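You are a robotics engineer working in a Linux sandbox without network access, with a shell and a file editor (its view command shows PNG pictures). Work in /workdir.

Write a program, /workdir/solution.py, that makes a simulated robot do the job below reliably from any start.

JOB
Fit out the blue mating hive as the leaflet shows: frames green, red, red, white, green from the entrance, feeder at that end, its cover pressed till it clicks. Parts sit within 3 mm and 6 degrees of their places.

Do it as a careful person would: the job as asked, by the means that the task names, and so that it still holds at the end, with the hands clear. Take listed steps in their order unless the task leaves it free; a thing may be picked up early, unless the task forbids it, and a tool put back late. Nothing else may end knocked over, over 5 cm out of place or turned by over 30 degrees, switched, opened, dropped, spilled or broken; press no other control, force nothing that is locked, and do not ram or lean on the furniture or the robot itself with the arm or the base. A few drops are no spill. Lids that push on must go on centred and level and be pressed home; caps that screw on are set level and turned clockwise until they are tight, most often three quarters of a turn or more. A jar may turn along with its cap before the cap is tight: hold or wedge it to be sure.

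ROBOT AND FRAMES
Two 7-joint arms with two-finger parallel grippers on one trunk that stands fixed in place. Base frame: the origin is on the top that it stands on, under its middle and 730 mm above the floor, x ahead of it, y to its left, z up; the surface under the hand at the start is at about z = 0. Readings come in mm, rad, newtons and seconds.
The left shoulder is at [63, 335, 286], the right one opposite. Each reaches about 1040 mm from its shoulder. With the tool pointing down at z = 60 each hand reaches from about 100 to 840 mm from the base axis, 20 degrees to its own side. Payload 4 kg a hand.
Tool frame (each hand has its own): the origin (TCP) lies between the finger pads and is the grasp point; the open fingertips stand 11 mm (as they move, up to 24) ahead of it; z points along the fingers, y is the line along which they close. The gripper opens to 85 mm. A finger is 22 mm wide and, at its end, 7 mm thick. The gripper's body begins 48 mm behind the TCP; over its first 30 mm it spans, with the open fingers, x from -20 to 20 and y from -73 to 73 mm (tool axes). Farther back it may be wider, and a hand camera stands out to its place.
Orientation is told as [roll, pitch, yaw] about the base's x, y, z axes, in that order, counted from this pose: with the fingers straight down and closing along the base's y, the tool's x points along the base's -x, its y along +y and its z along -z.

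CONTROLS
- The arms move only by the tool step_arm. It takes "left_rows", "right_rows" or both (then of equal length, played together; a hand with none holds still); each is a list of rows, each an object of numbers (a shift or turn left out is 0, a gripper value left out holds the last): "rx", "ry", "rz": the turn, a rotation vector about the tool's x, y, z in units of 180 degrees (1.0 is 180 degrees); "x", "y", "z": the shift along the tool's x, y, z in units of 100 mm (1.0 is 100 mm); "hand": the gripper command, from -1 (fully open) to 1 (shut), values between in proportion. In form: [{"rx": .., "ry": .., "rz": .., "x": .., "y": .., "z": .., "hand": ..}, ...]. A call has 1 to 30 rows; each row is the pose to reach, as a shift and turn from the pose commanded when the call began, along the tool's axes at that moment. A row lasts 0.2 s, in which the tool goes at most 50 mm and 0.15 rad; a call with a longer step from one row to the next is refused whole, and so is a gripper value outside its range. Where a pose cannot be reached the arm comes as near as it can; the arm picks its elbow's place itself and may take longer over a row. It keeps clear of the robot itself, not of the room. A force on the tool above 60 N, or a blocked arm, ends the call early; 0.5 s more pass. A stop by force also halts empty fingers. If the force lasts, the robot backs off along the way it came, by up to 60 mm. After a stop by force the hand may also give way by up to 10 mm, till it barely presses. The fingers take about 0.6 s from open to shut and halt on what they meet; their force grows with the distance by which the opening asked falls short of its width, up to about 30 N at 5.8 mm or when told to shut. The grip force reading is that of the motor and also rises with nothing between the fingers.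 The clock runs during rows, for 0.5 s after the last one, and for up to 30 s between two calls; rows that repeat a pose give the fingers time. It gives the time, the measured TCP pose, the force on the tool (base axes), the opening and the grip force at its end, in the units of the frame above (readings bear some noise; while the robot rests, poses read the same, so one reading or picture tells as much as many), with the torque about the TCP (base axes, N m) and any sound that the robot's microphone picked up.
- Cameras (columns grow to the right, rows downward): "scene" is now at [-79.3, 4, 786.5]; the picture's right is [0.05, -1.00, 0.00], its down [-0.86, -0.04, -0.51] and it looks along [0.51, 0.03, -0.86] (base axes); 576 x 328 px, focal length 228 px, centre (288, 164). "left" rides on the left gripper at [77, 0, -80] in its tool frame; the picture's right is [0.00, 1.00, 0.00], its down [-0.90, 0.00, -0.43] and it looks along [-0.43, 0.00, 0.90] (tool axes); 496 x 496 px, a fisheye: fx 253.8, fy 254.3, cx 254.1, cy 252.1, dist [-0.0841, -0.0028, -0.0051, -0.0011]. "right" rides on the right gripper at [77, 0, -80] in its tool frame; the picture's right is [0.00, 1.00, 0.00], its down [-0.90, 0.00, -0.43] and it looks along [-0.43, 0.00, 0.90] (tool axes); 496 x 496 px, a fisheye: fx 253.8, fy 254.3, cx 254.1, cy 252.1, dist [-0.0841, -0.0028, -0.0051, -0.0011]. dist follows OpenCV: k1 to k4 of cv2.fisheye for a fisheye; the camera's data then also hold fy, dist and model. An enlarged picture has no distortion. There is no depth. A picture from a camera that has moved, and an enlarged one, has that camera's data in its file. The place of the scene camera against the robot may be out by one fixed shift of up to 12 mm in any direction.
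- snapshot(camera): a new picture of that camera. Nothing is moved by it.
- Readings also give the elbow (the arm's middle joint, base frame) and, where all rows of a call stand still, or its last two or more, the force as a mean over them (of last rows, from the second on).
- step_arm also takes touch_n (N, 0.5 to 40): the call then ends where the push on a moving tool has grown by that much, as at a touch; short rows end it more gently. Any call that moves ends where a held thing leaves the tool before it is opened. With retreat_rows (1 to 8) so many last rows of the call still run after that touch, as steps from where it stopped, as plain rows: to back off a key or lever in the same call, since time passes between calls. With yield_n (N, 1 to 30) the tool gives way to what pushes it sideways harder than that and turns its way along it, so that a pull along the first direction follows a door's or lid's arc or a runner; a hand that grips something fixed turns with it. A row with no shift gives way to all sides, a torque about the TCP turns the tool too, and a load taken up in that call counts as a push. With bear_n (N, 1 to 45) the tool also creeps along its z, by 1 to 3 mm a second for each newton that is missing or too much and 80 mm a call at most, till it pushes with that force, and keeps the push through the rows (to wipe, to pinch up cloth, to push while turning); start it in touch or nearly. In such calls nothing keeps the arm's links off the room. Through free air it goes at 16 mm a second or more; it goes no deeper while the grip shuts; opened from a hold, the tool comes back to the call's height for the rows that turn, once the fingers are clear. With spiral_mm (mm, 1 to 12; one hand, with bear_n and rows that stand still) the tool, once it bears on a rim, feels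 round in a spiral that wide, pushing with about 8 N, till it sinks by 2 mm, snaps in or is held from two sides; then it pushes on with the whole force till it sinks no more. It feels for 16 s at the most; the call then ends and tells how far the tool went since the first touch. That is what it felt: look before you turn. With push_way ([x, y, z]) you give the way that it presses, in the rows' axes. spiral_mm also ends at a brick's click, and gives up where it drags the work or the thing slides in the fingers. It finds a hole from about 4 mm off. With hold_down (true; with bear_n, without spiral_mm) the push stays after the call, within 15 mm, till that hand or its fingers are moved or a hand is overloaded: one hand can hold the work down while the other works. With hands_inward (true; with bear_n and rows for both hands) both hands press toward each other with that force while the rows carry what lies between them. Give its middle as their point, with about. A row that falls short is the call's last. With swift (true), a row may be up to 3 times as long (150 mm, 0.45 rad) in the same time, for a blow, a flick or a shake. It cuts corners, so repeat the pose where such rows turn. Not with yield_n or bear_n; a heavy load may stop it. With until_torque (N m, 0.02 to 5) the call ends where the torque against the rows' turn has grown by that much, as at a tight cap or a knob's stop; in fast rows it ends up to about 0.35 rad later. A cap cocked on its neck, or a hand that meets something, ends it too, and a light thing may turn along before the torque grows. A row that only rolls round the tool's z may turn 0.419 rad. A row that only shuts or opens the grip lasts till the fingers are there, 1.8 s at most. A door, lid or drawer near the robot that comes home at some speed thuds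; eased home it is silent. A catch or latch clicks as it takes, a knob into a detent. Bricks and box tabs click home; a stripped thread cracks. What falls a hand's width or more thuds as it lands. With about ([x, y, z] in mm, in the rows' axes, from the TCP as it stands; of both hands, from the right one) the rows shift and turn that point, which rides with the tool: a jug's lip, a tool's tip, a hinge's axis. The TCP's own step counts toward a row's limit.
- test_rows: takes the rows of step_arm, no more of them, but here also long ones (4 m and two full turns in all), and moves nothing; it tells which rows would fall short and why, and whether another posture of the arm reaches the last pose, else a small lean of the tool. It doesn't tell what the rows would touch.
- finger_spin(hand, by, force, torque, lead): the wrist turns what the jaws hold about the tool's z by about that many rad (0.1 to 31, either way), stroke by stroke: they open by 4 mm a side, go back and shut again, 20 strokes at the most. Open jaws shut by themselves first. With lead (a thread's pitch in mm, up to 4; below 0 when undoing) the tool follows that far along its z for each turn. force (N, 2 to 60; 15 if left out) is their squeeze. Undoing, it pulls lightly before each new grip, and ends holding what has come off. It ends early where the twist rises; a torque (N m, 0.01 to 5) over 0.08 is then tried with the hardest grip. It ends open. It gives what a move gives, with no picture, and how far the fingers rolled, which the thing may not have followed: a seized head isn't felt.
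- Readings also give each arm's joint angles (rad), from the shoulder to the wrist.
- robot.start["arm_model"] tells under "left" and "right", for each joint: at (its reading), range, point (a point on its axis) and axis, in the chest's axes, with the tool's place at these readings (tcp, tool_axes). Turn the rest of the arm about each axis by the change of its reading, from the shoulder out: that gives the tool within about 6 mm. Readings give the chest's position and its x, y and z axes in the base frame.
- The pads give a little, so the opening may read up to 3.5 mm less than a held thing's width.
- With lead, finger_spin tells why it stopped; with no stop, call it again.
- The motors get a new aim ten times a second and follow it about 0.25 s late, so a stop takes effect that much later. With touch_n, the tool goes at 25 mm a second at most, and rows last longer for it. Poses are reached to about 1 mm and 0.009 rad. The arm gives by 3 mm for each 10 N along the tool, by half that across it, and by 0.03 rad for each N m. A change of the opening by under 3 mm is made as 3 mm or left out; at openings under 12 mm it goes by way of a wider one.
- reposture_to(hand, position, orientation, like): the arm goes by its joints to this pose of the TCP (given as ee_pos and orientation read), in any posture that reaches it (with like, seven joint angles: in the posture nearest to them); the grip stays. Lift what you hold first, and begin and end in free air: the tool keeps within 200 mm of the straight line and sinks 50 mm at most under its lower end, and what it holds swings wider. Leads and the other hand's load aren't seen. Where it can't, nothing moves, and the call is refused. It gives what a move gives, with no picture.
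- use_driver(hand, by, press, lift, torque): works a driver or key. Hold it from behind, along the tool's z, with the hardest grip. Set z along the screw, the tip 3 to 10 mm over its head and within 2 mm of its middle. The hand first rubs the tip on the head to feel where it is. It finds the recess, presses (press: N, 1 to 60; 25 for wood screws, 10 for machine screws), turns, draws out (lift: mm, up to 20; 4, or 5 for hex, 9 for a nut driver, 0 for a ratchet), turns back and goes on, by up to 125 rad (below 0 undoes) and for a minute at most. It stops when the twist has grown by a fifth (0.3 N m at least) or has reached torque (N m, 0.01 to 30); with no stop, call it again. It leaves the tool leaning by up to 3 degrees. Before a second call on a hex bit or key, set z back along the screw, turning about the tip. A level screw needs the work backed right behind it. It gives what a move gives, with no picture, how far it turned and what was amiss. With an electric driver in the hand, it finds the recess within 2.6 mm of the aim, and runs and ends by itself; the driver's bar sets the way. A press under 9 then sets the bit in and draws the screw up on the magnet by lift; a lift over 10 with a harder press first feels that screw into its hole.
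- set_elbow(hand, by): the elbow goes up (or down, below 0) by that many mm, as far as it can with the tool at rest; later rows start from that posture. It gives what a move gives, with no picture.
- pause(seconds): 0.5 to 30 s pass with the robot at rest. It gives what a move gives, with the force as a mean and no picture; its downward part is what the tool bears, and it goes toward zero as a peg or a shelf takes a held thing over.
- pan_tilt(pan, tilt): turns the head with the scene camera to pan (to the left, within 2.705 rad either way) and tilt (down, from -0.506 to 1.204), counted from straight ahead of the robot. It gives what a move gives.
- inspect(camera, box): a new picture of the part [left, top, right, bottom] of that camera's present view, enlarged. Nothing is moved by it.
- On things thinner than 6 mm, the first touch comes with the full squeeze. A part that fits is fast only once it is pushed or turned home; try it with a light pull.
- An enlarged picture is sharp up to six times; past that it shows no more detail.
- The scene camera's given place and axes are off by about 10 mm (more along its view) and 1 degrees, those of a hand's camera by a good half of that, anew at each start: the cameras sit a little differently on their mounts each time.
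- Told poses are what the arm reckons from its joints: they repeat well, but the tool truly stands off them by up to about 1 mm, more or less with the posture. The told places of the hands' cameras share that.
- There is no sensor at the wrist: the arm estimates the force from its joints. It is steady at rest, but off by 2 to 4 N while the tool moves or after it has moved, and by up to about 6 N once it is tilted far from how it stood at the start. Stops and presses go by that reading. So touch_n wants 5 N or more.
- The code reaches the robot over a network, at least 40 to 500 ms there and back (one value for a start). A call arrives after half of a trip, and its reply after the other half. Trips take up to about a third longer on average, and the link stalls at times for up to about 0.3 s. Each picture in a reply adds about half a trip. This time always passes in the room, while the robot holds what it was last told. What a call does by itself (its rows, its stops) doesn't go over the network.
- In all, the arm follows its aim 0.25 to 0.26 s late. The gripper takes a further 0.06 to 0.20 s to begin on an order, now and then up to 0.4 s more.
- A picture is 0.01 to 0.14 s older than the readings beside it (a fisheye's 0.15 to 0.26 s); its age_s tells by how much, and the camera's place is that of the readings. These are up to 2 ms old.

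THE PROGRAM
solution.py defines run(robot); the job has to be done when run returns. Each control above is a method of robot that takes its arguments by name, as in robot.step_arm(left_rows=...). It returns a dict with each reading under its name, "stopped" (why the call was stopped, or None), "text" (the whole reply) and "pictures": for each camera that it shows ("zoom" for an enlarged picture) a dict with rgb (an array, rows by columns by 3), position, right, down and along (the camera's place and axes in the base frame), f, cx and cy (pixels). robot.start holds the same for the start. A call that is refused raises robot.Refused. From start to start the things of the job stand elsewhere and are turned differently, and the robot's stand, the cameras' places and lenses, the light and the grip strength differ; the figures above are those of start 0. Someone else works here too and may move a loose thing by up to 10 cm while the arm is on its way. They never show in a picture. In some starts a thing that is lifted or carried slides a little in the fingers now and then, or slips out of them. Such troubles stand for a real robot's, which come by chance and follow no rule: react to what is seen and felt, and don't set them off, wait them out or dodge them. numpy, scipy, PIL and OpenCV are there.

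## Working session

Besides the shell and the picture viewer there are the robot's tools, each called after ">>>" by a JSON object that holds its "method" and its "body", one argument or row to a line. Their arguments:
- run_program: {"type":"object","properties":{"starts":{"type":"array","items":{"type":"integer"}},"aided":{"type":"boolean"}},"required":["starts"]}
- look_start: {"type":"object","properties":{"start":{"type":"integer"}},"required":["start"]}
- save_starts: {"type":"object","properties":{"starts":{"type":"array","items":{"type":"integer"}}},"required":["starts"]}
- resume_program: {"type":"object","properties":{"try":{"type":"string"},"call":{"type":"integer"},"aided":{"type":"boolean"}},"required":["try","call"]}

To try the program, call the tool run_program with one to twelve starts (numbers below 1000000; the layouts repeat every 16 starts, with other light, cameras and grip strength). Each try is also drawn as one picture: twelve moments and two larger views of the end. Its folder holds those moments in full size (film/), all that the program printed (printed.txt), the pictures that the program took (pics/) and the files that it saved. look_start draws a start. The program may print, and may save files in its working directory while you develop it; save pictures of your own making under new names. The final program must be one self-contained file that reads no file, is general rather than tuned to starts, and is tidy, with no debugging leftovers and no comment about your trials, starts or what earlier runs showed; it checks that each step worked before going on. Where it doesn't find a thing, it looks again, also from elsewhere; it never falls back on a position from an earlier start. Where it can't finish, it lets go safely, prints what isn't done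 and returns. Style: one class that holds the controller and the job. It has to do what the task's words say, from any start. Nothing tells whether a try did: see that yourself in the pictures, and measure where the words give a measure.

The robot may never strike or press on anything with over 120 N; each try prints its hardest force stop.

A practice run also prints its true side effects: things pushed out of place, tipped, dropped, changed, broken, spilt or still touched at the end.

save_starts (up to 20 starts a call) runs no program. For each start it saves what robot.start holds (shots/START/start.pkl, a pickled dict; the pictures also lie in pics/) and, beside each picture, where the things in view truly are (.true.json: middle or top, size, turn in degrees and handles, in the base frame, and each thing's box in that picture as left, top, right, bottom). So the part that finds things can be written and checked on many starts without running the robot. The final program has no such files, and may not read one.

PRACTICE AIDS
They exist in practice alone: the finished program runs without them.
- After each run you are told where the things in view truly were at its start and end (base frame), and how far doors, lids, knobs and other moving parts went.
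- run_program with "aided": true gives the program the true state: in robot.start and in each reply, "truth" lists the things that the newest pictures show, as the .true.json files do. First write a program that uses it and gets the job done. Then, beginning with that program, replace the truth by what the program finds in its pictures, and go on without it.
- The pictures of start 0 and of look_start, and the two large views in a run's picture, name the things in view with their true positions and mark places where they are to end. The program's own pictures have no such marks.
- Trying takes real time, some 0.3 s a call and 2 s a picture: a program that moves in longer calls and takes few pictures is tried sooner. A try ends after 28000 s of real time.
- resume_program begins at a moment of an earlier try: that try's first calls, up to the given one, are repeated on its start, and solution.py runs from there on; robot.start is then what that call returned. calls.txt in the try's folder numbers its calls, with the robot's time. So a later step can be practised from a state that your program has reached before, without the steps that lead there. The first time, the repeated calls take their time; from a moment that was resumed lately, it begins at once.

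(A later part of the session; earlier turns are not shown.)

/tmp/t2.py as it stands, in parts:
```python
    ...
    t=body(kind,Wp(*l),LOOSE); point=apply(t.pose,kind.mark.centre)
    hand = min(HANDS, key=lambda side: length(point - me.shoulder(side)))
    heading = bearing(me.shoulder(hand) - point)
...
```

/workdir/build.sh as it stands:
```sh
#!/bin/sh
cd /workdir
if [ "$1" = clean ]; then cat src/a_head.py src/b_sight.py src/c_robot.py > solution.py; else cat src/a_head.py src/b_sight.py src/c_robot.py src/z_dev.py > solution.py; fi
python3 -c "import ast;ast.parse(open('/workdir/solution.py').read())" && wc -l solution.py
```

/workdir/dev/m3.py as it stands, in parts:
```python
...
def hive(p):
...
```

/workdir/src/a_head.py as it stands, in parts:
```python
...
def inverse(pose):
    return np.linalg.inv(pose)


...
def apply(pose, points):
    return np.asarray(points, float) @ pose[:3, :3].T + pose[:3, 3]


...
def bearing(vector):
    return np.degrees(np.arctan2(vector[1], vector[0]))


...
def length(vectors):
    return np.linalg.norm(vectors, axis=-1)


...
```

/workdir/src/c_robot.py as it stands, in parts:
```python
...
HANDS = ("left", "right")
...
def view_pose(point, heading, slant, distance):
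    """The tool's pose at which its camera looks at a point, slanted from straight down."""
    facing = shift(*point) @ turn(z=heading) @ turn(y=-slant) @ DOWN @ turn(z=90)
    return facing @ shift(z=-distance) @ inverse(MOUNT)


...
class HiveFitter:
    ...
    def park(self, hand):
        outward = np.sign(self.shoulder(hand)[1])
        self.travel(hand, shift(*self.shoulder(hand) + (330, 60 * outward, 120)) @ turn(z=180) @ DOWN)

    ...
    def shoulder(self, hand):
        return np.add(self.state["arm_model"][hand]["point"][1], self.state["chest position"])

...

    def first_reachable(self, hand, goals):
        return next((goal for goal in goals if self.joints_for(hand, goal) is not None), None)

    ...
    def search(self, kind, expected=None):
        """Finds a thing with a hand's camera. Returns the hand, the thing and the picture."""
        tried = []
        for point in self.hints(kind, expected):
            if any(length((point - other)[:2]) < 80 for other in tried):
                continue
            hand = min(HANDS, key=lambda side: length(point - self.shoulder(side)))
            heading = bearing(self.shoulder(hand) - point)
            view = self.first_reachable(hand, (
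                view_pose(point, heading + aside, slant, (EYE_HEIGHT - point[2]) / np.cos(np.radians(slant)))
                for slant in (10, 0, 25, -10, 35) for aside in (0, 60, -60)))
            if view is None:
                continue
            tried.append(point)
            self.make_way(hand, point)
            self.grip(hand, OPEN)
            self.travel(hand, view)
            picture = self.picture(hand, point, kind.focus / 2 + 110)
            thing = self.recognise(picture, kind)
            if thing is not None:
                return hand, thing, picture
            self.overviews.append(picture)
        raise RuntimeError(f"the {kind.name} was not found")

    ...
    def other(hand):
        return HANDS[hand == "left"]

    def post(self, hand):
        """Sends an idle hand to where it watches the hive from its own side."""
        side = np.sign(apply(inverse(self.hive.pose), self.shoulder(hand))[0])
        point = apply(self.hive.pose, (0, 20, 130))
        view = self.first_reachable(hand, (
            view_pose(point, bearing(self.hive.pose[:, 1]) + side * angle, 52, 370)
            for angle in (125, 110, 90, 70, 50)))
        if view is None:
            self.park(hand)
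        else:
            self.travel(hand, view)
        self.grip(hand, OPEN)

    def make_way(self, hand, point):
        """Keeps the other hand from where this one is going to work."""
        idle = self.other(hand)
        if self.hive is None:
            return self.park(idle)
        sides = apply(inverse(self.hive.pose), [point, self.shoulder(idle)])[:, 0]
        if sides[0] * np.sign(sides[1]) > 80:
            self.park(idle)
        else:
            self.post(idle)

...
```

```bash
cd /workdir/src; python3 - <<'E'
s=open('c_robot.py').read()
s=s.replace('''    def post(self, hand):
        """Sends an idle hand to where it watches the hive from its own side."""
        side = np.sign(apply(inverse(self.hive.pose), self.shoulder(hand))[0])
        point = apply(self.hive.pose, (0, 20, 130))
        view = self.first_reachable(hand, (
            view_pose(point, bearing(self.hive.pose[:, 1]) + side * angle, 52, 370)''','''    def side(self, hand):
        """The way along the hive's x, 1 or -1, to the side on which a hand works."""
        return np.sign((self.shoulder(hand) - self.shoulder(self.other(hand))) @ self.hive.pose[:3, 0])

    def post(self, hand):
        """Sends an idle hand to where it watches the hive from its own side."""
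        point = apply(self.hive.pose, (0, 20, 130))
        view = self.first_reachable(hand, (
            view_pose(point, bearing(self.hive.pose[:, 1]) + self.side(hand) * angle, 52, 370)''')
s=s.replace('''        if self.hive is None:
            return self.park(idle)
        sides = apply(inverse(self.hive.pose), [point, self.shoulder(idle)])[:, 0]
        if sides[0] * np.sign(sides[1]) > 80:
''','''        if self.hive is None or apply(inverse(self.hive.pose), point)[0] * self.side(idle) > 45:
''')
s=s.replace('''            hand = min(HANDS, key=lambda side: length(point - self.shoulder(side)))
''','''            hand = self.hand_for(point)
''')
s=s.replace('''    def first_reachable(self, hand, goals):''','''    def hand_for(self, point):
        """The hand of the nearer arm, unless that would have to fold up too tightly."""
        reaches = {hand: length((point - self.shoulder(hand))[:2]) for hand in HANDS}
        return min(HANDS, key=lambda hand: (reaches[hand] < 280, reaches[hand]))

    def first_reachable(self, hand, goals):''')
open('c_robot.py','w').write(s)
E
sed -i 's/hand = min(HANDS, key=lambda side: length(point - me.shoulder(side)))/hand=me.hand_for(point)/' /tmp/t2.py; python3 /tmp/t2.py | sed -n '2,5p;$p'; /workdir/build.sh
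```

```text
travel left [391.8 395.  405.7] [-0.2   0.06  0.    1.48 -0.    1.6   0.2 ]
travel left [430.57 109.59 332.56] [ 0.23  0.13  0.    1.74 -0.47  1.12 -1.8 ]
travel right [ 391.7 -395.2  405.7] [-0.2   0.06  0.    1.48 -0.    1.6   0.2 ]
travel right [ 542.05 -243.97  332.56] [-0.07  0.57  0.    1.09 -0.4   1.7  -1.07]
roof right (10, 0) [169.64 191.44 322.33] yaw -135 lean 0 [-365.   -40.2  218. ] [ 30.1  -40.15 116.     0.     0.     0.  ] [ 1.36  0.7   0.    1.46 -0.    0.99 -0.58] 0.03
1095 solution.py
```

>>> {"method": "run_program", "body": {
  "starts": [0,13,3]
}}

```text
start 0: the program ran to its end; ended at 695 s after 551 calls; force stops 0; side effects: none; picture: runs/009_start0/film.png
truly, at the start (base frame, mm): entrance gate middle [819.0, -234.0, 57.0], turned 135.0 degrees; foundation frame middle [580.0, -255.0, 69.0], turned 135.0 degrees; brood frame middle [654.0, -180.0, 69.0], turned 135.0 degrees; brood frame middle [555.0, -279.0, 69.0], turned 135.0 degrees; honey store frame middle [629.0, -205.0, 69.0], turned 135.0 degrees; foundation frame middle [605.0, -230.0, 69.0], turned 135.0 degrees; crown board middle [304.0, 42.0, 25.0], turned 135.0 degrees; queen cage middle [750.0, -304.0, 47.0], turned 135.0 degrees; syrup feeder middle [672.0, -382.0, 35.0], turned 135.0 degrees; bee guard middle [460.0, 120.0, 25.0], turned 135.0 degrees; hive roof middle [170.0, 191.0, 64.0], turned 135.0 degrees; feeder cover middle [392.0, 187.0, 22.0], turned 135.0 degrees; mating hive middle [460.0, -78.0, 79.0], turned 135.0 degrees; hive leaflet middle [382.0, -475.0, 133.0], turned 144.0 degrees; hive board middle [456.0, -39.0, 60.0], turned 135.0 degrees
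truly, at the end (base frame, mm): foundation frame middle [498.0, -39.0, 87.0], turned 135.0 degrees; brood frame middle [449.0, -89.0, 87.0], turned 135.0 degrees; honey store frame middle [425.0, -113.0, 87.0], turned 135.0 degrees; foundation frame middle [399.0, -137.0, 87.0], turned 135.0 degrees; crown board middle [449.0, -88.0, 150.0], turned 135.0 degrees; queen cage middle [413.0, -125.0, 126.0], turned 124.0 degrees; syrup feeder middle [483.0, -53.0, 157.0], turned 136.0 degrees; bee guard middle [482.0, -54.0, 160.0], turned 135.0 degrees; hive roof middle [170.0, 191.0, 64.0], turned 135.0 degrees; feeder cover middle [392.0, 187.0, 22.0], turned 135.0 degrees; hive leaflet middle [382.0, -475.0, 133.0], turned 144.0 degrees
] rel [ -0.6   47.94 156.78  -3.68   0.23 -20.9 ] slide [ 0.49 -0.11 -0.07 -0.28 -3.59  0.01]
 592.3   watch #484 True sup 0.79 0.93 hive [ 29.95 -40.11  12.94   0.08] rel [ -0.57  48.59 157.34   3.41  -0.64 -20.88] slide [-0.38 -0.01 -0.12  0.03  3.26 -0.02]
 594.3   watch #487 True sup 0.78 0.93 hive [ 30.17 -40.26  12.52   0.08] rel [ -0.17  48.6  157.4   -3.21   0.26 -20.98] slide [ 0.37 -0.33 -0.19 -0.35 -3.02 -0.  ]
 596.3   watch #490 True sup 0.79 0.97 hive [ 29.93 -40.07  12.78   0.04] rel [ -0.21  47.71 156.76   3.19  -0.43 -20.94] slide [-0.36  0.43  0.32  0.15  3.21 -0.01]
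 599.7   watch #495 True sup 0.77 0.97 hive [ 30.26 -40.    12.64   0.11] rel [ -1.37  48.21 188.99   0.52   0.21 -20.9 ] slide [-0.21  0.01  0.08  0.17  0.22 -0.01]
 602.6   lower 13.4 left 0.2 [1.5, 0.5, 0.3]
 603.5   watch #500 True sup 0.78 0.95 hive [ 30.09 -39.79  13.34   0.07] rel [ -1.09  48.66 157.23  -3.93   0.41 -20.83] slide [ 0.78 -0.17 -0.25 -0.3  -3.76  0.  ]
 605.5   watch #503 True sup 0.79 0.97 hive [ 30.2  -40.03  12.84   0.06] rel [  0.41  48.68 157.11   3.58  -0.52 -20.96] slide [-0.64 -0.02 -0.16  0.05  3.28 -0.  ]
 607.4   watch #506 True sup 0.81 0.91 hive [ 30.21 -40.22  12.68   0.08] rel [ -0.8   48.54 157.59  -2.86   0.32 -20.96] slide [ 0.47 -0.09  0.04 -0.26 -3.01  0.  ]
 609.3   watch #509 True sup 0.80 1.00 hive [ 29.97 -40.08  13.1    0.06] rel [ -0.51  47.98 156.85   2.69  -0.07 -20.97] slide [-0.35  0.33  0.34  0.24  3.01  0.01]
 611.8   lower 24.6 left 3.2 [-0.1, -0.1, 7.2]
 611.8 insert #510 True [ -0.03  48.54 135.15   2.69  -0.07 -20.97]
 614.4    MOVE SHORT right [ 0.74  0.11 -3.07  0.   -0.   -0.  ] [0.585, 0.511, 0.021, 1.52, -0.019, 1.059, -0.138] [1.1, 0.9, -0.7]
 616.9   watch #516 True sup 0.79 0.90 hive [ 30.39 -40.23  12.61   0.12] rel [  0.6   45.8  134.42  -2.17  -4.39 -18.26] slide 
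 616.9 CONFIRM #516 bee guard False
 620.6 recognise bee guard p519 at [29.24  8.65] None
 622.3 recognise bee guard p521 at [ 95.81 -77.43] None
 641.0 recognise bee guard p532 at [ 159.1  -167.58] None
 651.0 recognise bee guard p535 at [-222.74  214.25] None
 657.8 recognise bee guard p538 at [-335.88    2.12] None
 666.3 recognise bee guard p541 at [ -53.03 -280.72] None
 676.2 recognise bee guard p544 at [335.88   9.19] None
 678.1 recognise bee guard p546 at [144.96 200.11] None
 688.1 recognise bee guard p549 at [-45.96 391.03] None
Stopped, as the bee guard was not found. Not fitted: bee guard, feeder cover, roof.
cpu 61.62203829 calls 551

start 13: the program ran to its end; ended at 257 s after 113 calls; force stops 0; side effects: none; picture: runs/009_start13/film.png
truly, at the start (base frame, mm): entrance gate middle [819.0, -234.0, 57.0], turned 135.0 degrees; foundation frame middle [580.0, -254.0, 69.0], turned 135.0 degrees; brood frame middle [654.0, -180.0, 69.0], turned 135.0 degrees; brood frame middle [555.0, -279.0, 69.0], turned 135.0 degrees; honey store frame middle [629.0, -205.0, 69.0], turned 135.0 degrees; foundation frame middle [605.0, -230.0, 69.0], turned 135.0 degrees; crown board middle [304.0, 43.0, 25.0], turned 135.0 degrees; queen cage middle [750.0, -304.0, 47.0], turned 135.0 degrees; syrup feeder middle [672.0, -382.0, 35.0], turned 135.0 degrees; bee guard middle [460.0, 120.0, 25.0], turned 135.0 degrees; hive roof middle [170.0, 191.0, 64.0], turned 135.0 degrees; feeder cover middle [392.0, 188.0, 22.0], turned 135.0 degrees; mating hive middle [460.0, -77.0, 79.0], turned 135.0 degrees; hive leaflet middle [507.0, -497.0, 133.0], turned 136.0 degrees; hive board middle [456.0, -39.0, 60.0], turned 135.0 degrees
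truly, at the end (base frame, mm): entrance gate middle [342.0, -194.0, 10.0], turned -41.0 degrees; foundation frame middle [580.0, -254.0, 69.0], turned 135.0 degrees; brood frame middle [654.0, -180.0, 69.0], turned 135.0 degrees; brood frame middle [555.0, -279.0, 69.0], turned 135.0 degrees; honey store frame middle [629.0, -205.0, 69.0], turned 135.0 degrees; foundation frame middle [605.0, -230.0, 69.0], turned 135.0 degrees; crown board middle [304.0, 43.0, 25.0], turned 135.0 degrees; queen cage middle [750.0, -304.0, 47.0], turned 135.0 degrees; syrup feeder middle [672.0, -382.0, 35.0], turned 135.0 degrees; bee guard middle [460.0, 120.0, 25.0], turned 135.0 degrees; hive roof middle [170.0, 191.0, 64.0], turned 135.0 degrees; feeder cover middle [392.0, 188.0, 22.0], turned 135.0 degrees; hive leaflet middle [507.0, -497.0, 133.0], turned 136.0 degrees
 0.  ]), array([-2.11,  1.49, -2.38, -0.28,  0.28, -0.11])]
  96.4 recognise entrance gate p36 at [190.92 -35.36] None
  99.6 recognise entrance gate p38 at [368.05 124.8 ] (np.float64(0.91), array([395.78, 103.35,  11.55,  -0.4 ,  -0.14,   0.28]))
  99.6 plan right tool yaw 45 lean 15.6 up [358.38  78.32 170.08  -0.4   -0.14   0.28]
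 113.1   lower 24.0 left 0.1 [-0.1, -1.5, 0.8]
 118.2 pick #47 True 0.95 [396.63 102.34  11.59  -1.13  -0.15   0.33] 14.1 34.3
 125.2   watch #51 True sup 0.54 0.92 hive [  30.58  -40.43   12.   -179.84] rel [ -0.76 108.33 158.44   0.11   0.05  -0.5 ] slide [-0.31  0.2  -0.59 -0.   -0.16  0.65]
 131.6   lower 85.2 left -0.3 [0.9, 0.0, -0.1]
 132.8   watch #56 True sup 0.53 0.86 hive [  30.12  -41.2    11.66 -179.6 ] rel [-0.97 98.13 55.04 -0.6   0.94 -0.34] slide [ 0.77  0.14 -0.18 -0.93  0.82  0.24]
 135.1   watch #59 True sup 0.55 0.89 hive [  29.96  -41.12   11.75 -179.53] rel [-0.09 99.62 55.31 -0.27  0.44  0.21] slide [-0.05 -0.07  0.27 -0.38  0.04 -0.09]
 137.3   watch #62 True sup 0.53 0.79 hive [  30.3   -40.9    11.67 -179.9 ] rel [-1.22 99.84 55.21  0.05  0.52  0.63] slide [ 0.07  0.07 -0.05 -0.3   0.05  0.07]
 139.8   watch #65 True sup 0.52 0.83 hive [  30.19  -41.11   11.81 -179.82] rel [ 0.17 99.72 54.3  -0.34 -0.25 -0.2 ] slide [ 0.05 -0.03  0.09  0.11  0.04 -0.11]
 143.6   lower 47.3 left -0.5 [-0.1, -0.2, -0.6]
 143.6 insert #66 True [-0.16 99.79  7.   -0.34 -0.25 -0.2 ]
 149.2   watch #72 False sup 0.70 0.27 hive [  29.25  -40.68   11.25 -179.66] rel [  4.68 112.1  -22.47   2.22  -0.66   0.17] slide 
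 149.2 CONFIRM #72 entrance gate False
 154.7 recognise entrance gate p75 at [  29.95 -155.13] None
 158.4 recognise entrance gate p77 at [191.98 -34.29] None
 161.5 recognise entrance gate p79 at [369.11 125.87] None
 181.8 recognise entrance gate p90 at [-31.82  23.33] None
 193.4 recognise entrance gate p93 at [ 159.1  -167.58] None
 204.2 recognise entrance gate p96 at [-222.74  214.25] None
 212.1 recognise entrance gate p99 at [-335.88    2.12] None
 221.7 recognise entrance gate p102 at [ -53.03 -280.72] None
 232.6 recognise entrance gate p105 at [335.88   9.19] None
 241.6 recognise entrance gate p108 at [144.96 200.11] None
 249.4 recognise entrance gate p111 at [-45.96 391.03] None
Stopped, as the entrance gate was not found. Not fitted: entrance gate, green frame, red frame, red frame, white frame, green frame, crown board, queen cage, feeder, bee guard, feeder cover, roof.
cpu 12.552738326 calls 113

start 3: the program ran to its end; ended at 81 s after 34 calls; force stops 0; side effects: none; picture: runs/009_start3/film.png
truly, at the start (base frame, mm): entrance gate middle [819.0, -234.0, 57.0], turned 135.0 degrees; foundation frame middle [580.0, -254.0, 69.0], turned 135.0 degrees; brood frame middle [654.0, -180.0, 69.0], turned 135.0 degrees; brood frame middle [555.0, -279.0, 69.0], turned 135.0 degrees; honey store frame middle [629.0, -205.0, 69.0], turned 135.0 degrees; foundation frame middle [605.0, -230.0, 69.0], turned 135.0 degrees; crown board middle [304.0, 43.0, 25.0], turned 135.0 degrees; queen cage middle [750.0, -304.0, 47.0], turned 135.0 degrees; syrup feeder middle [672.0, -382.0, 35.0], turned 135.0 degrees; bee guard middle [460.0, 120.0, 25.0], turned 135.0 degrees; hive roof middle [170.0, 191.0, 64.0], turned 135.0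 degrees; feeder cover middle [392.0, 188.0, 22.0], turned 135.0 degrees; mating hive middle [460.0, -77.0, 79.0], turned 135.0 degrees; hive board middle [456.0, -39.0, 60.0], turned 135.0 degrees; hive leaflet middle [332.0, -417.0, 133.0], turned 153.0 degrees
truly, at the end (base frame, mm): entrance gate middle [819.0, -234.0, 57.0], turned 135.0 degrees; foundation frame middle [580.0, -254.0, 69.0], turned 135.0 degrees; brood frame middle [654.0, -180.0, 69.0], turned 135.0 degrees; brood frame middle [555.0, -279.0, 69.0], turned 135.0 degrees; honey store frame middle [629.0, -205.0, 69.0], turned 135.0 degrees; foundation frame middle [605.0, -230.0, 69.0], turned 135.0 degrees; crown board middle [304.0, 43.0, 25.0], turned 135.0 degrees; queen cage middle [750.0, -304.0, 47.0], turned 135.0 degrees; syrup feeder middle [672.0, -382.0, 35.0], turned 135.0 degrees; bee guard middle [460.0, 120.0, 25.0], turned 135.0 degrees; hive roof middle [170.0, 191.0, 64.0], turned 135.0 degrees; feeder cover middle [392.0, 188.0, 22.0], turned 135.0 degrees; hive leaflet middle [333.0, -417.0, 133.0], turned 153.0 degrees
  23.1 recognise hive p12 at [ 55.15 -48.08] (np.float64(0.79), array([ 31.08, -42.88,  -4.37,   2.41,  -0.63,  -0.35]))
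Stopped, as the cameras could not be calibrated on the hive. Not fitted: entrance gate, green frame, red frame, red frame, white frame, green frame, crown board, queen cage, feeder, bee guard, feeder cover, roof.
cpu 5.282065327 calls 34
```

```bash
cd /workdir; head -c 15000 runs/009_start0/printed.txt | sed 's/np.float64//; s/array//g; s/  */ /g' | cut -c1-190
```

```text
 21.6 recognise hive p12 at [ 33.94 -37.48] ((0.85), ([ 36.52, -38.5 , 6.81, 0.12, -0.09, -0.07]))
 70.3 calibrated 0.87 [ 30.22 -40.67 12.63 -0.13 -0.06 0.05] [([-3.15, -2.56, 3.2 , 0.21, 0.05, -0.72]), ([-7.2 , 2.89, -4.93, -0.21, 0.25, -0.03])]
 76.2 recognise entrance gate p36 at [200.46 -40.66] None
 78.7 recognise entrance gate p38 at [370.17 116.32] ((0.86), ([395.13, 104.05, 12.62, -0.38, -0.17, -0.18]))
 78.7 plan right tool yaw -135 lean 17.6 up [350.46 98.59 170.92 -0.38 -0.17 -0.18]
 86.9 lower 24.0 left 0.0 [1.1, 1.2, 1.1]
 91.2 pick #47 True 0.87 [396.12 103.51 12.68 -0.76 -0.37 -0.01] 14.0 29.7
 95.5 watch #51 True sup 0.81 0.97 hive [ 31.27 -40.45 12.58 0.23] rel [ -0.52 106.25 159.52 -1.2 -0.08 -0.29] slide [ 0.35 -0.06 0.29 -0.09 -1.12 -0.14]
 96.8 watch #54 True sup 0.79 0.98 hive [ 30.51 -40.7 12.53 0.22] rel [ 0.82 108.3 158.31 0.11 -0.31 0.19] slide [ 0.33 0.11 -0.36 0.04 -0.1 -0.02]
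 102.0 lower 85.8 left -0.4 [1.1, 1.0, 1.3]
 103.0 watch #59 True sup 0.82 0.98 hive [ 30.59 -40.52 12.86 0.19] rel [ 0.55 99.29 54.35 -0.55 -0.29 0.53] slide [-0.07 -0.14 0.24 -0.17 -0.41 -0.51]
 104.2 watch #62 True sup 0.82 1.00 hive [ 30.45 -40.39 13.27 0.1 ] rel [-0.58 99.76 54.96 -0.09 -0.14 -0.13] slide [ 0.12 0.02 -0.06 -0.26 0. 0.16]
 105.6 watch #65 True sup 0.80 0.98 hive [ 30.6 -40.37 13.24 0.16] rel [ 1.49 99.71 54.6 -0.17 -0.43 -0.11] slide [-0.17 0.57 0.17 -0.34 -0.18 -0.07]
 106.9 watch #68 True sup 0.81 0.98 hive [ 30.41 -40.42 13.41 0.11] rel [ -0.95 101.17 55.2 0.36 0.02 -0.11] slide [ 0.32 -0.93 -0.25 0.11 0.17 0.03]
 110.2 watch #73 True sup 0.83 0.97 hive [ 30.35 -40.26 13.07 0.18] rel [ -0.14 108.07 158.95 0.38 0.33 0.03] slide [ 0.3 0.37 -0.57 0.41 0.05 -0.07]
 115.5 lower 85.1 left -0.1 [-0.3, 0.0, 0.9]
 116.4 watch #78 True sup 0.84 0.95 hive [ 30.36 -40.41 13.23 0.13] rel [ 0.59 99.46 53.08 0.08 -0.02 0.13] slide [-1.1 0.65 1.11 0.03 0.12 -0.01]
 117.7 watch #81 True sup 0.82 1.00 hive [ 30.7 -40.12 13.3 0.13] rel [ -0.04 100.41 54.85 0.11 0.06 -0.04] slide [ 0.28 0.13 -0.17 0. 0.04 0.18]
 119.3 #82 step_arm {} stopped in row 4 (right hand): the force on the tool changed by as much as was asked; the commanded pose now l [] [-1.1, -0.4, 0.1] [1.2, 1.0, 0.1]
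 120.5 #83 step_arm {} stopped in row 3 (right hand): the force on the tool changed by as much as was asked; the commanded pose now l [] [-1.2, -0.2, 0.0] [1.1, 1.3, 0.0]
 120.5 lower 47.8 left 40.5 [1.1, 1.3, 0.0]
 128.5 #84 step_arm {'bear_n': 10, 'spiral_mm': 3} stopped in row 1 (right hand): it sank and bears again, or is held from two sides; the commanded pose is now t [] [-1.2, -0.4, 0.0] [1.5, -
9.2, -228.0, 624.0]
right joints allow a turn about the tool's z of: [4.189, -3.665]
the right tool went since the first touch: [2.0, 0.0, -38.6]
chest position: [0.0, -0.2, 285.9]
chest axes: [[1.0, 0.0, 0.0], [0.0, 1.0, 0.0], [0.0, 0.0, 1.0]]
head pan, tilt: [0.049, 1.04]
stopped in row 1 (right hand): it sank and bears again, or is held from two sides; the commanded pose is now the measured one
 128.5 insert #84 True [ 2.46 101.8 9.8 -0.52 -0.48 0.28]
 133.1 watch #90 True sup 0.81 0.90 hive [ 30.42 -40.36 12.97 0.16] rel [ 0.65 99.43 9.91 -2.23 -0.19 -0.09] slide 
 133.1 CONFIRM #90 entrance gate False
 136.1 recognise entrance gate p93 at [30.02 74.61] ((0.93), ([30.47, 60.78, 15.71, -0.12, -0.01, 0.48]))
 136.1 plan right tool yaw -135 lean 0.1 up [ 30.47 60.78 171.4 -0.12 -0.01 0.48]
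 143.1 lower 24.0 left -0.4 [1.5, 1.6, 1.4]
 147.3 pick #102 True 0.88 [30.83 60.89 20.41 -0.19 -0.26 0.7 ] 14.0 29.4
 148.8 watch #106 True sup 0.75 0.87 hive [ 30.75 -40.23 12.62 0.29] rel [ -0.11 107.73 162.31 -1.76 -0.14 -0.01] slide [ 2.06 0.19 -2.07 0.11 -1.78 0.08]
 150.1 watch #109 True sup 0.79 0.91 hive [ 30.55 -40.44 12.41 0.26] rel [ 0.51 107.46 157.92 -0.1 0.36 -0.05] slide [-0.49 0.49 0.52 0.23 -0.04 0.13]
 155.4 lower 85.9 left -0.7 [0.7, 0.7, 0.3]
 156.3 watch #114 True sup 0.80 0.89 hive [ 30.67 -40.36 12.48 0.22] rel [ 0.18 100.29 56.07 0.61 0.65 -0.21] slide [-0.34 0.53 -1.56 0.55 0.53 0.28]
 157.6 watch #117 True sup 0.83 0.84 hive [ 30.8 -40.26 12.54 0.31] rel [ -0.41 100.42 54.11 -0.58 -0.79 0.4 ] slide [ 0.69 -0.6 1.27 -0.73 -0.5 -0.29]
 158.9 watch #120 True sup 0.84 0.82 hive [ 30.68 -40.47 12.36 0.3 ] rel [ 0.62 99.86 54.26 0.32 -0.1 0.03] slide [-0.58 0.38 0.37 -0. 0.21 -0.12]
 160.2 watch #123 True sup 0.78 0.87 hive [ 30.98 -40.37 12.34 0.28] rel [-0.95 99.86 56.16 -0.03 0.49 -0.1 ] slide [ 0.37 -0.52 -0.82 0.28 0.07 0.22]
 163.1 lower 49.2 left 4.3 [1.4, 0.8, 6.9]
 163.1 insert #124 True [ -1.24 100.57 11.44 -0.2 0.38 -0.22]
 165.6 MOVE SHORT right [ 0.86 -0.36 -3.88 0. -0. -0.11] [0.579, 0.773, -0.038, 1.248, 0.023, 1.101, 0.175] [2.2, 0.8, -1.0]
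 168.1 watch #130 True sup 0.81 0.81 hive [ 30.66 -40.32 12.37 0.34] rel [-0.03 99.47 10.63 -2.09 -0.4 -0.13] slide 
 168.1 CONFIRM #130 entrance gate False
 171.8 recognise entrance gate p133 at [30.02 74.69] ((0.94), ([29.69, 60.95, 17.04, -0.08, -0.07, 0.51]))
 171.8 plan right tool yaw -134 lean 0.1 up [ 29.69 60.95 170.81 -0.08 -0.07 0.51]
 178.8 lower 24.0 left -0.2 [2.5, 0.5, 0.9]
 183.0 pick #142 True 0.88 [29.83 60.68 21.12 -0.2 -0.19 0.85] 14.0 29.4
 184.5 watch #146 True sup 0.79 0.85 hive [ 30.5 -40.34 12.52 0.23] rel [ 0.52 107.58 160.94 -1.74 -0.12 -0.23] slide [ 1.65 0.48 -0.94 0.05 -1.78 0.34]
 185.8 watch #149 True sup 0.77 0.90 hive [ 30.58 -40.19 12.94 0.29] rel [ -0.35 107.75 158.64 -0.5 -0.32 0.14] slide [ 0.78 -0.54 0.07 -0.53 -0.47 -0.15]
 191.2 lower 86.7 left -0.5 [0.6, 1.4, -1.0]
 192.2 watch #154 True sup 0.80 0.86 hive [ 30.45 -40.39 12.64 0.18] rel [ 0.56 100.2 56.18 0.47 0.24 0.23] slide [-0.89 0.52 -0.63 0.24 0.56 0.03]
 193.5 watch #157 True sup 0.84 0.88 hive [ 30.8 -40.58 12.3 0.24] rel [-0.41 99.9 54.93 -0.02 -0. -0.28] slide [ 0.32 0.04 -0.07 0.14 -0.2 -0.07]
 194.8 watch #160 True sup 0.79 0.88 hive [ 31. -40.23 12.2 0.29] rel [ -0.34 100. 54.83 -0.07 0.28 0.2 ] slide [-0.11 0.06 0.22 0.26 -0.05 -0.01]
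 196.0 watch #163 True sup 0.82 0.88 hive [ 30.85 -40.21 12.32 0.31] rel [ 0.12 100.15 55.06 -0.06 0.3 0.15] slide [0.06 0.11 0.03 0.02 0.02 0.03]
 199.3 #164 step_arm {} stopped in row 10 (right hand): the force on the tool changed by as much as was asked; the commanded pose now [] [-1.2, -0.4, -0.2] [1.2, 0.7, 2.2]
 199.3 lower 48.1 left 4.8 [1.2, 0.7, 2.2]
 199.3 insert #164 True [ -0.62 100.25 11.74 -0.23 0.42 0.04]
 203.7 watch #170 True sup 0.80 0.80 hive [ 30.63 -40.37 12.33 0.25] rel [-0.02 99.89 10.41 -1.38 -0.35 -0.23] slide 
 203.7 CONFIRM #170 entrance gate True
 209.4 recognise green frame p173 at [240.77 -29.34] ((1.0), ([ 240.56, -65.1 , 20.64, 0.07, 0.02, -179.8 ]))
 209.4 plan right tool yaw 135 lean 0.0 up [ 240.56 -65.1 170.75 0.07 0.02 -179.8 ]
 217.5 lower 24.0 left 0.2 [2.3, 1.4, 1.8]
 221.4 pick #182 True 0.99 [ 240.61 -64.67 21.35 0.15 0.04 -179.88] 18.0 30.3
 224.9 watch #186 True sup 0.84 0.98 hive [ 30.81 -40.47 12.24 0.21] rel [ 0.3 69.98 156.83 0.3 0.33 -179.96] slide [ 0.03 0.44 1.99 0.01 -0.03 -0.13]
 230.4 lower 92.2 left -0.2 [1.7, 2.0, 0.8]
 231.4 watch #191 True sup 0.86 0.98 hive [ 30.8 -40.33 12.6 0.18] rel [ 0.32 71.79 47.84 0.6 1.71 -179.95] slide [-0.08 -0.24 -0.37 0.9 0.31 0.03]
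 232.7 watch #194 True sup 0.83 0.99 hive [ 30.57 -40.22 12.33 0.31] rel [ 0.77 69.55 48.66 0.01 0.28 179.94] slide [ 0.11 -0.04 0.08 -0.08 0.05 -0.02]
 234.1 watch #197 True sup 0.86 0.96 hive [ 30.58 -40.29 12.48 0.17] rel [ -1.06 70.44 48.24 -0.32 -0.09 -179.95] slide [-0.06 0.07 -0.02 0.11 -0.19 0.02]
 235.4 watch #200 True sup 0.88 0.97 hive [ 30.59 -40.22 12.18 0.24] rel [ 0.06 69.24 47.78 -0.04 -0.33 -179.96] slide [-0.03 -0.08 -0.15 -0.03 0.12 -0.06]
 237.9 #201 step_arm {} stopped in row 6 (right hand): the force on the tool changed by as much as was asked; the commanded pose now l [] [-1.1, -0.3, 0.1] [1.5, 0.8, 0.4]
 237.9 lower 25.8 left 4.5 [1.5, 0.8, 0.4]
 237.9 insert #201 True [ 1.05 70.32 26.48 0.68 0.57 -179.96]
 242.5 watch #207 True sup 0.89 0.98 hive [ 30.33 -40.23 12.41 0.25] rel [ -0.16 69.7 25.11 0.42 -0.07 -179.97] slide 
 242.5 CONFIRM #207 green frame True
 250.1 recognise red frame p210 at [239.71 -98.29] ((0.98), ([ 239.98, 39.82, 18.96, 0.01, 0.19, -179.97]))
 250.1 plan right tool yaw 135 lean 0.1 up [ 239.98 39.82 170.9 0.01 0.19 -179.97]
 258.4 lower 24.0 left 0.0 [0.7, 1.8, 1.6]
 262.3 pick #219 True 0.98 [ 239.96 40.6 20.05 -0.31 0.36 -179.88] 18.0 30.1
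 265.6 watch #223 True sup 0.90 0.99 hive [ 30.36 -41.06 12.15 0.17] rel [ 1.15 33.44 158.39 0.78 -1.46 -179.94] slide [ 0.22 -0.37 0.51 -0.96 0.42 -0.05]
 271.2 lower 93.1 left -0.8 [0.0, 0.8, -0.3]
 272.1 watch #228 True sup 0.86 0.98 hive [ 30. -40.73 11.87 0.11] rel [ -0.15 34.8 47.82 0.07 0.08 179.95] slide [ 0.11 -0.17 -0. -0.07 -0.03 0.11]
 274.8 #229 step_arm {} stopped in row 6 (right hand): the force on the tool changed by as much as was asked; the commanded pose now l [] [-1.3, -0.2, -0.1] [0.9, 2.1, 1.4]
 274.8 lower 25.8 left 3.3 [0.9, 2.1, 1.4]
 274.8 insert #229 True [ 0.5 35.94 25.73 -0.11 0.08 179.95]
 279.4 watch #235 True sup 0.88 0.96 hive [ 30.13 -40.22 12.42 0.1 ] rel [ 0.29 34.02 25.18 0.39 1.46 179.73] slide 
 279.4 CONFIRM #235 red frame True
 287.4 recognise red frame p238 at [239.71 -98.29] ((0.89), ([ 240. , -100.73, 19.28, 0.08, -0.27, -179.71]))
 287.4 plan right tool yaw 135 lean 0.2 up [ 240. -100.73 171.02 0.08 -0.27 -179.71]
 295.1 lower 24.0 left 0.1 [-0.2, 1.6, 1.3]
 299.1 pick #247 True 0.94 [ 240.28 -100.26 19.73 -0.23 -0.56 -179.88] 18.0 29.6
 302.4 watch #251 True sup 0.89 0.97 hive [ 30.2 -40.59 12.89 0.13] rel [ 0.59 -0.88 158.13 0.66 -0.35 -179.81] slide [ 0.17 0.73 0.42 -0.14 0.46 -0.2 ]
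 308.1 lower 92.2 left -0.0 [0.6, 1.1, 1.1]
 309.1 watch #256 True sup 0.88 0.99 hive [ 30.46 -40.43 12.59 0.05] rel [ -1.41 0.03 48.93 -0.41 0.36 -179.97] slide [-0.16 0.03 -0.21 0. -0.23 0.24]
 310.6 watch #259 True sup 0.89 0.98 hive [ 30.69 -40.39 12.69 0.05] rel [ 0.02 1.73 47.27 -0.34 1.87 -179.93] slide [ 0.03 -0.06 0.28 1.28 -0.32 -0.03]
 312.1 watch #262 True sup 0.89 0.98 hive [ 30.79 -39.98 12.26 0.1 ] rel [ 0.06 -0.05 48.09 -0. 0.44 179.48] slide [ 0.03 -0.03 -0.1 0.03 0.17 0.02]
 313.7 watch #265 True sup 0.89 0.97 hive [ 30.89 -39.9 12.74 0.06] rel [ -1.16 -0.61 47.91 -0.48 0.27 -179.59] slide [ 0.07 0.11 0.09 -0.05 -0.13 -0.09]
 316.4 #266 step_arm {} stopped in row 6 (right hand): the force on the tool changed by as much as was asked; the commanded pose now l [] [-1.2, -0.2, 0.0] [1.5, 1.3, 2.7]
 316.4 lower 25.9 left 2.5 [1.5, 1.3, 2.7]
 316.4 insert #266 True [ -0.95 -0. 24.41 -0.39 0.27 -179.59]
 321.3 watch #272 True sup 0.90 0.97 hive [ 30.43 -40.26 12.48 0.07] rel [ 0.24 0.27 25.08 0.05 -0.06 -179.72] slide 
 321.3 CONFIRM #272 red frame True
 329.1 recognise white frame p275 at [239.71 5.66] ((0.95), ([ 239.72, 3.44, 19.06, -0.02, -0.42, -179.91]))
 329.1 plan right tool yaw 135 lean 0.3 up [ 239.72 3.44 171.06 -0.02 -0.42 -179.91]
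 337.0 lower 24.0 left -0.2 [0.4, 2.3, 1.8]
 341.1 pick #284 True 0.97 [ 240.05 4.05 20.51 -0.33 -0.9 -179.93] 18.0 29.4
 344.6 watch #288 True sup 0.96 0.93 hive [ 29.63 -40.63 12.79 0.11] rel [ 1.64 -37.54 157.29 0.7 -0.56 -179.89] slide [ 0.25 0.86 1.29 -0.22 0.36 -0.04]
 346.2 watch #291 True sup 0.96 0.97 hive [ 30.44 -40.69 12.75 0.07] rel [ -0.61 -33.4 158.45 -0.12 0.63 -179.9 ] slide [-0.12 0.01 -0.6 0.47 0.08 -0.06]
 352.2 lower 91.7 left -0.2 [0.6, 1.5, -1.0]
 353.1 watch #296 True sup 0.94 0.96 hive [ 30.53 -40.3 12.66 0.01] rel [ 0.23 -36.04 48.07 0.26 -0.16 -179.93] slide [ 0.14 0.07 -0.03 -0.12 0.22 0.09]
 354.7 watch #299 True sup 0.93 0.97 hive [ 30.69 -40.41 12.57 -0.03] rel [ 0.2 -34.7 47.91 0.22 -0.36 -179.88] slide [-0.06 0. -0.07 -0.17 -0.13 -0.01]
 356.3 watch #302 True sup 0.93 0.95 hive [ 30.55 -40.18 12.39 -0.07] rel [ 0.11 -34.87 48.41 0.3 -0.15 179.63] slide [ 0.15 0.12 -0.03 0.02 0.07 0. ]
 359.0 #303 step_arm {} stopped in row 6 (right hand): the force on the tool changed by as much as was asked; the commanded pose now l [] [-1.2, -0.4, 0.1] [0.5, 0.5, -1.2]
 359.0 lower 26.4 left 3.3 [0.5, 0.5, -1.2]
 359.0 insert #303 True [ 0.58 -35.36 25.41 -0.33 -0.15 179.75]
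 363.4 watch #309 True sup 0.93 0.91 hive [ 30.38 -40.6 12.64 -0.03] rel [ 0.01 -37.73 24.97 -0.41 2.55 179.84] slide 
 363.4 CONFIRM #309 white frame True
 371.3 recognise green frame p312 at [240.77 -29.34] ((0.94), ([239.62, -30.44, 18.98, 0.07, 0.04, 179.81]))
 371.3 plan right tool yaw 135 lean 0.1 up [239.62 -30.44 171.31 0.07 0.04 179.81]
 379.6 lower 24.0 left 0.0 [0.7, 2.3, 2.1]
 383.6 pick #321 True 0.94 [ 240.04 -29.96 20.07 -0.3 -0.06 -179.95] 18.0 29.9
 387.2 watch #325 True sup 0.97 0.99 hive [ 29.74 -40.62 12.9 -0.02] rel [ 1.18 -71.95 157.42 0.63 -1.39 -179.75] slide [ 0.38 -0.13 0.76 -0.67 0.32 -0.3 ]
 388.9 watch #328 True sup 0.96 0.99 hive [ 30.19 -39.89 12.85 -0.02] rel [ -0.16 -69.75 158.31 -0.17 0.49 -179.69] slide [ 0.11 0.23 -0.41 0.32 0.03 -0.06]
 394.7 lower 92.0 left -0.2 [0.9, 0.9, 0.9]
 395.6 watch #333 True sup 0.99 0.93 hive [ 30.13 -40.06 12.79 -0.01] rel [ -0.65 -69.98 47.73 -0.46 0.36 179.55] slide [-0.3 -0.4 -0.05 -0.19 0.01 0.23]
 397.2 watch #336 True sup 0.99 0.99 hive [ 30.32 -40.18 12.67 -0.07] rel [ 0.82 -69.78 48.32 -0.13 0.36 -179.9 ] slide [-0.08 -0.01 -0.19 0.1 -0.06 0.03]
 398.9 watch #339 True sup 0.99 0.98 hive [ 30.25 -40.45 12.44 -0.08] rel [ -0.97 -70.25 48.1 -0.66 -0.5 -179.9 ] slide [-0.05 -0.07 0.02 -0.29 0.06 -0.11]
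 400.5 watch #342 True sup 0.99 0.99 hive [ 30.26 -40.21 12.87 -0.03] rel [ 0.05 -71.22 48.13 0.48 -0.54 -179.89] slide [ 0.06 0.21 0.27 -0.05 -0.03 0.05]
 403.1 #343 step_arm {} stopped in row 6 (right hand): the force on the tool changed by as much as was asked; the commanded pose now l [] [-1.2, -0.5, 0.1] [
```

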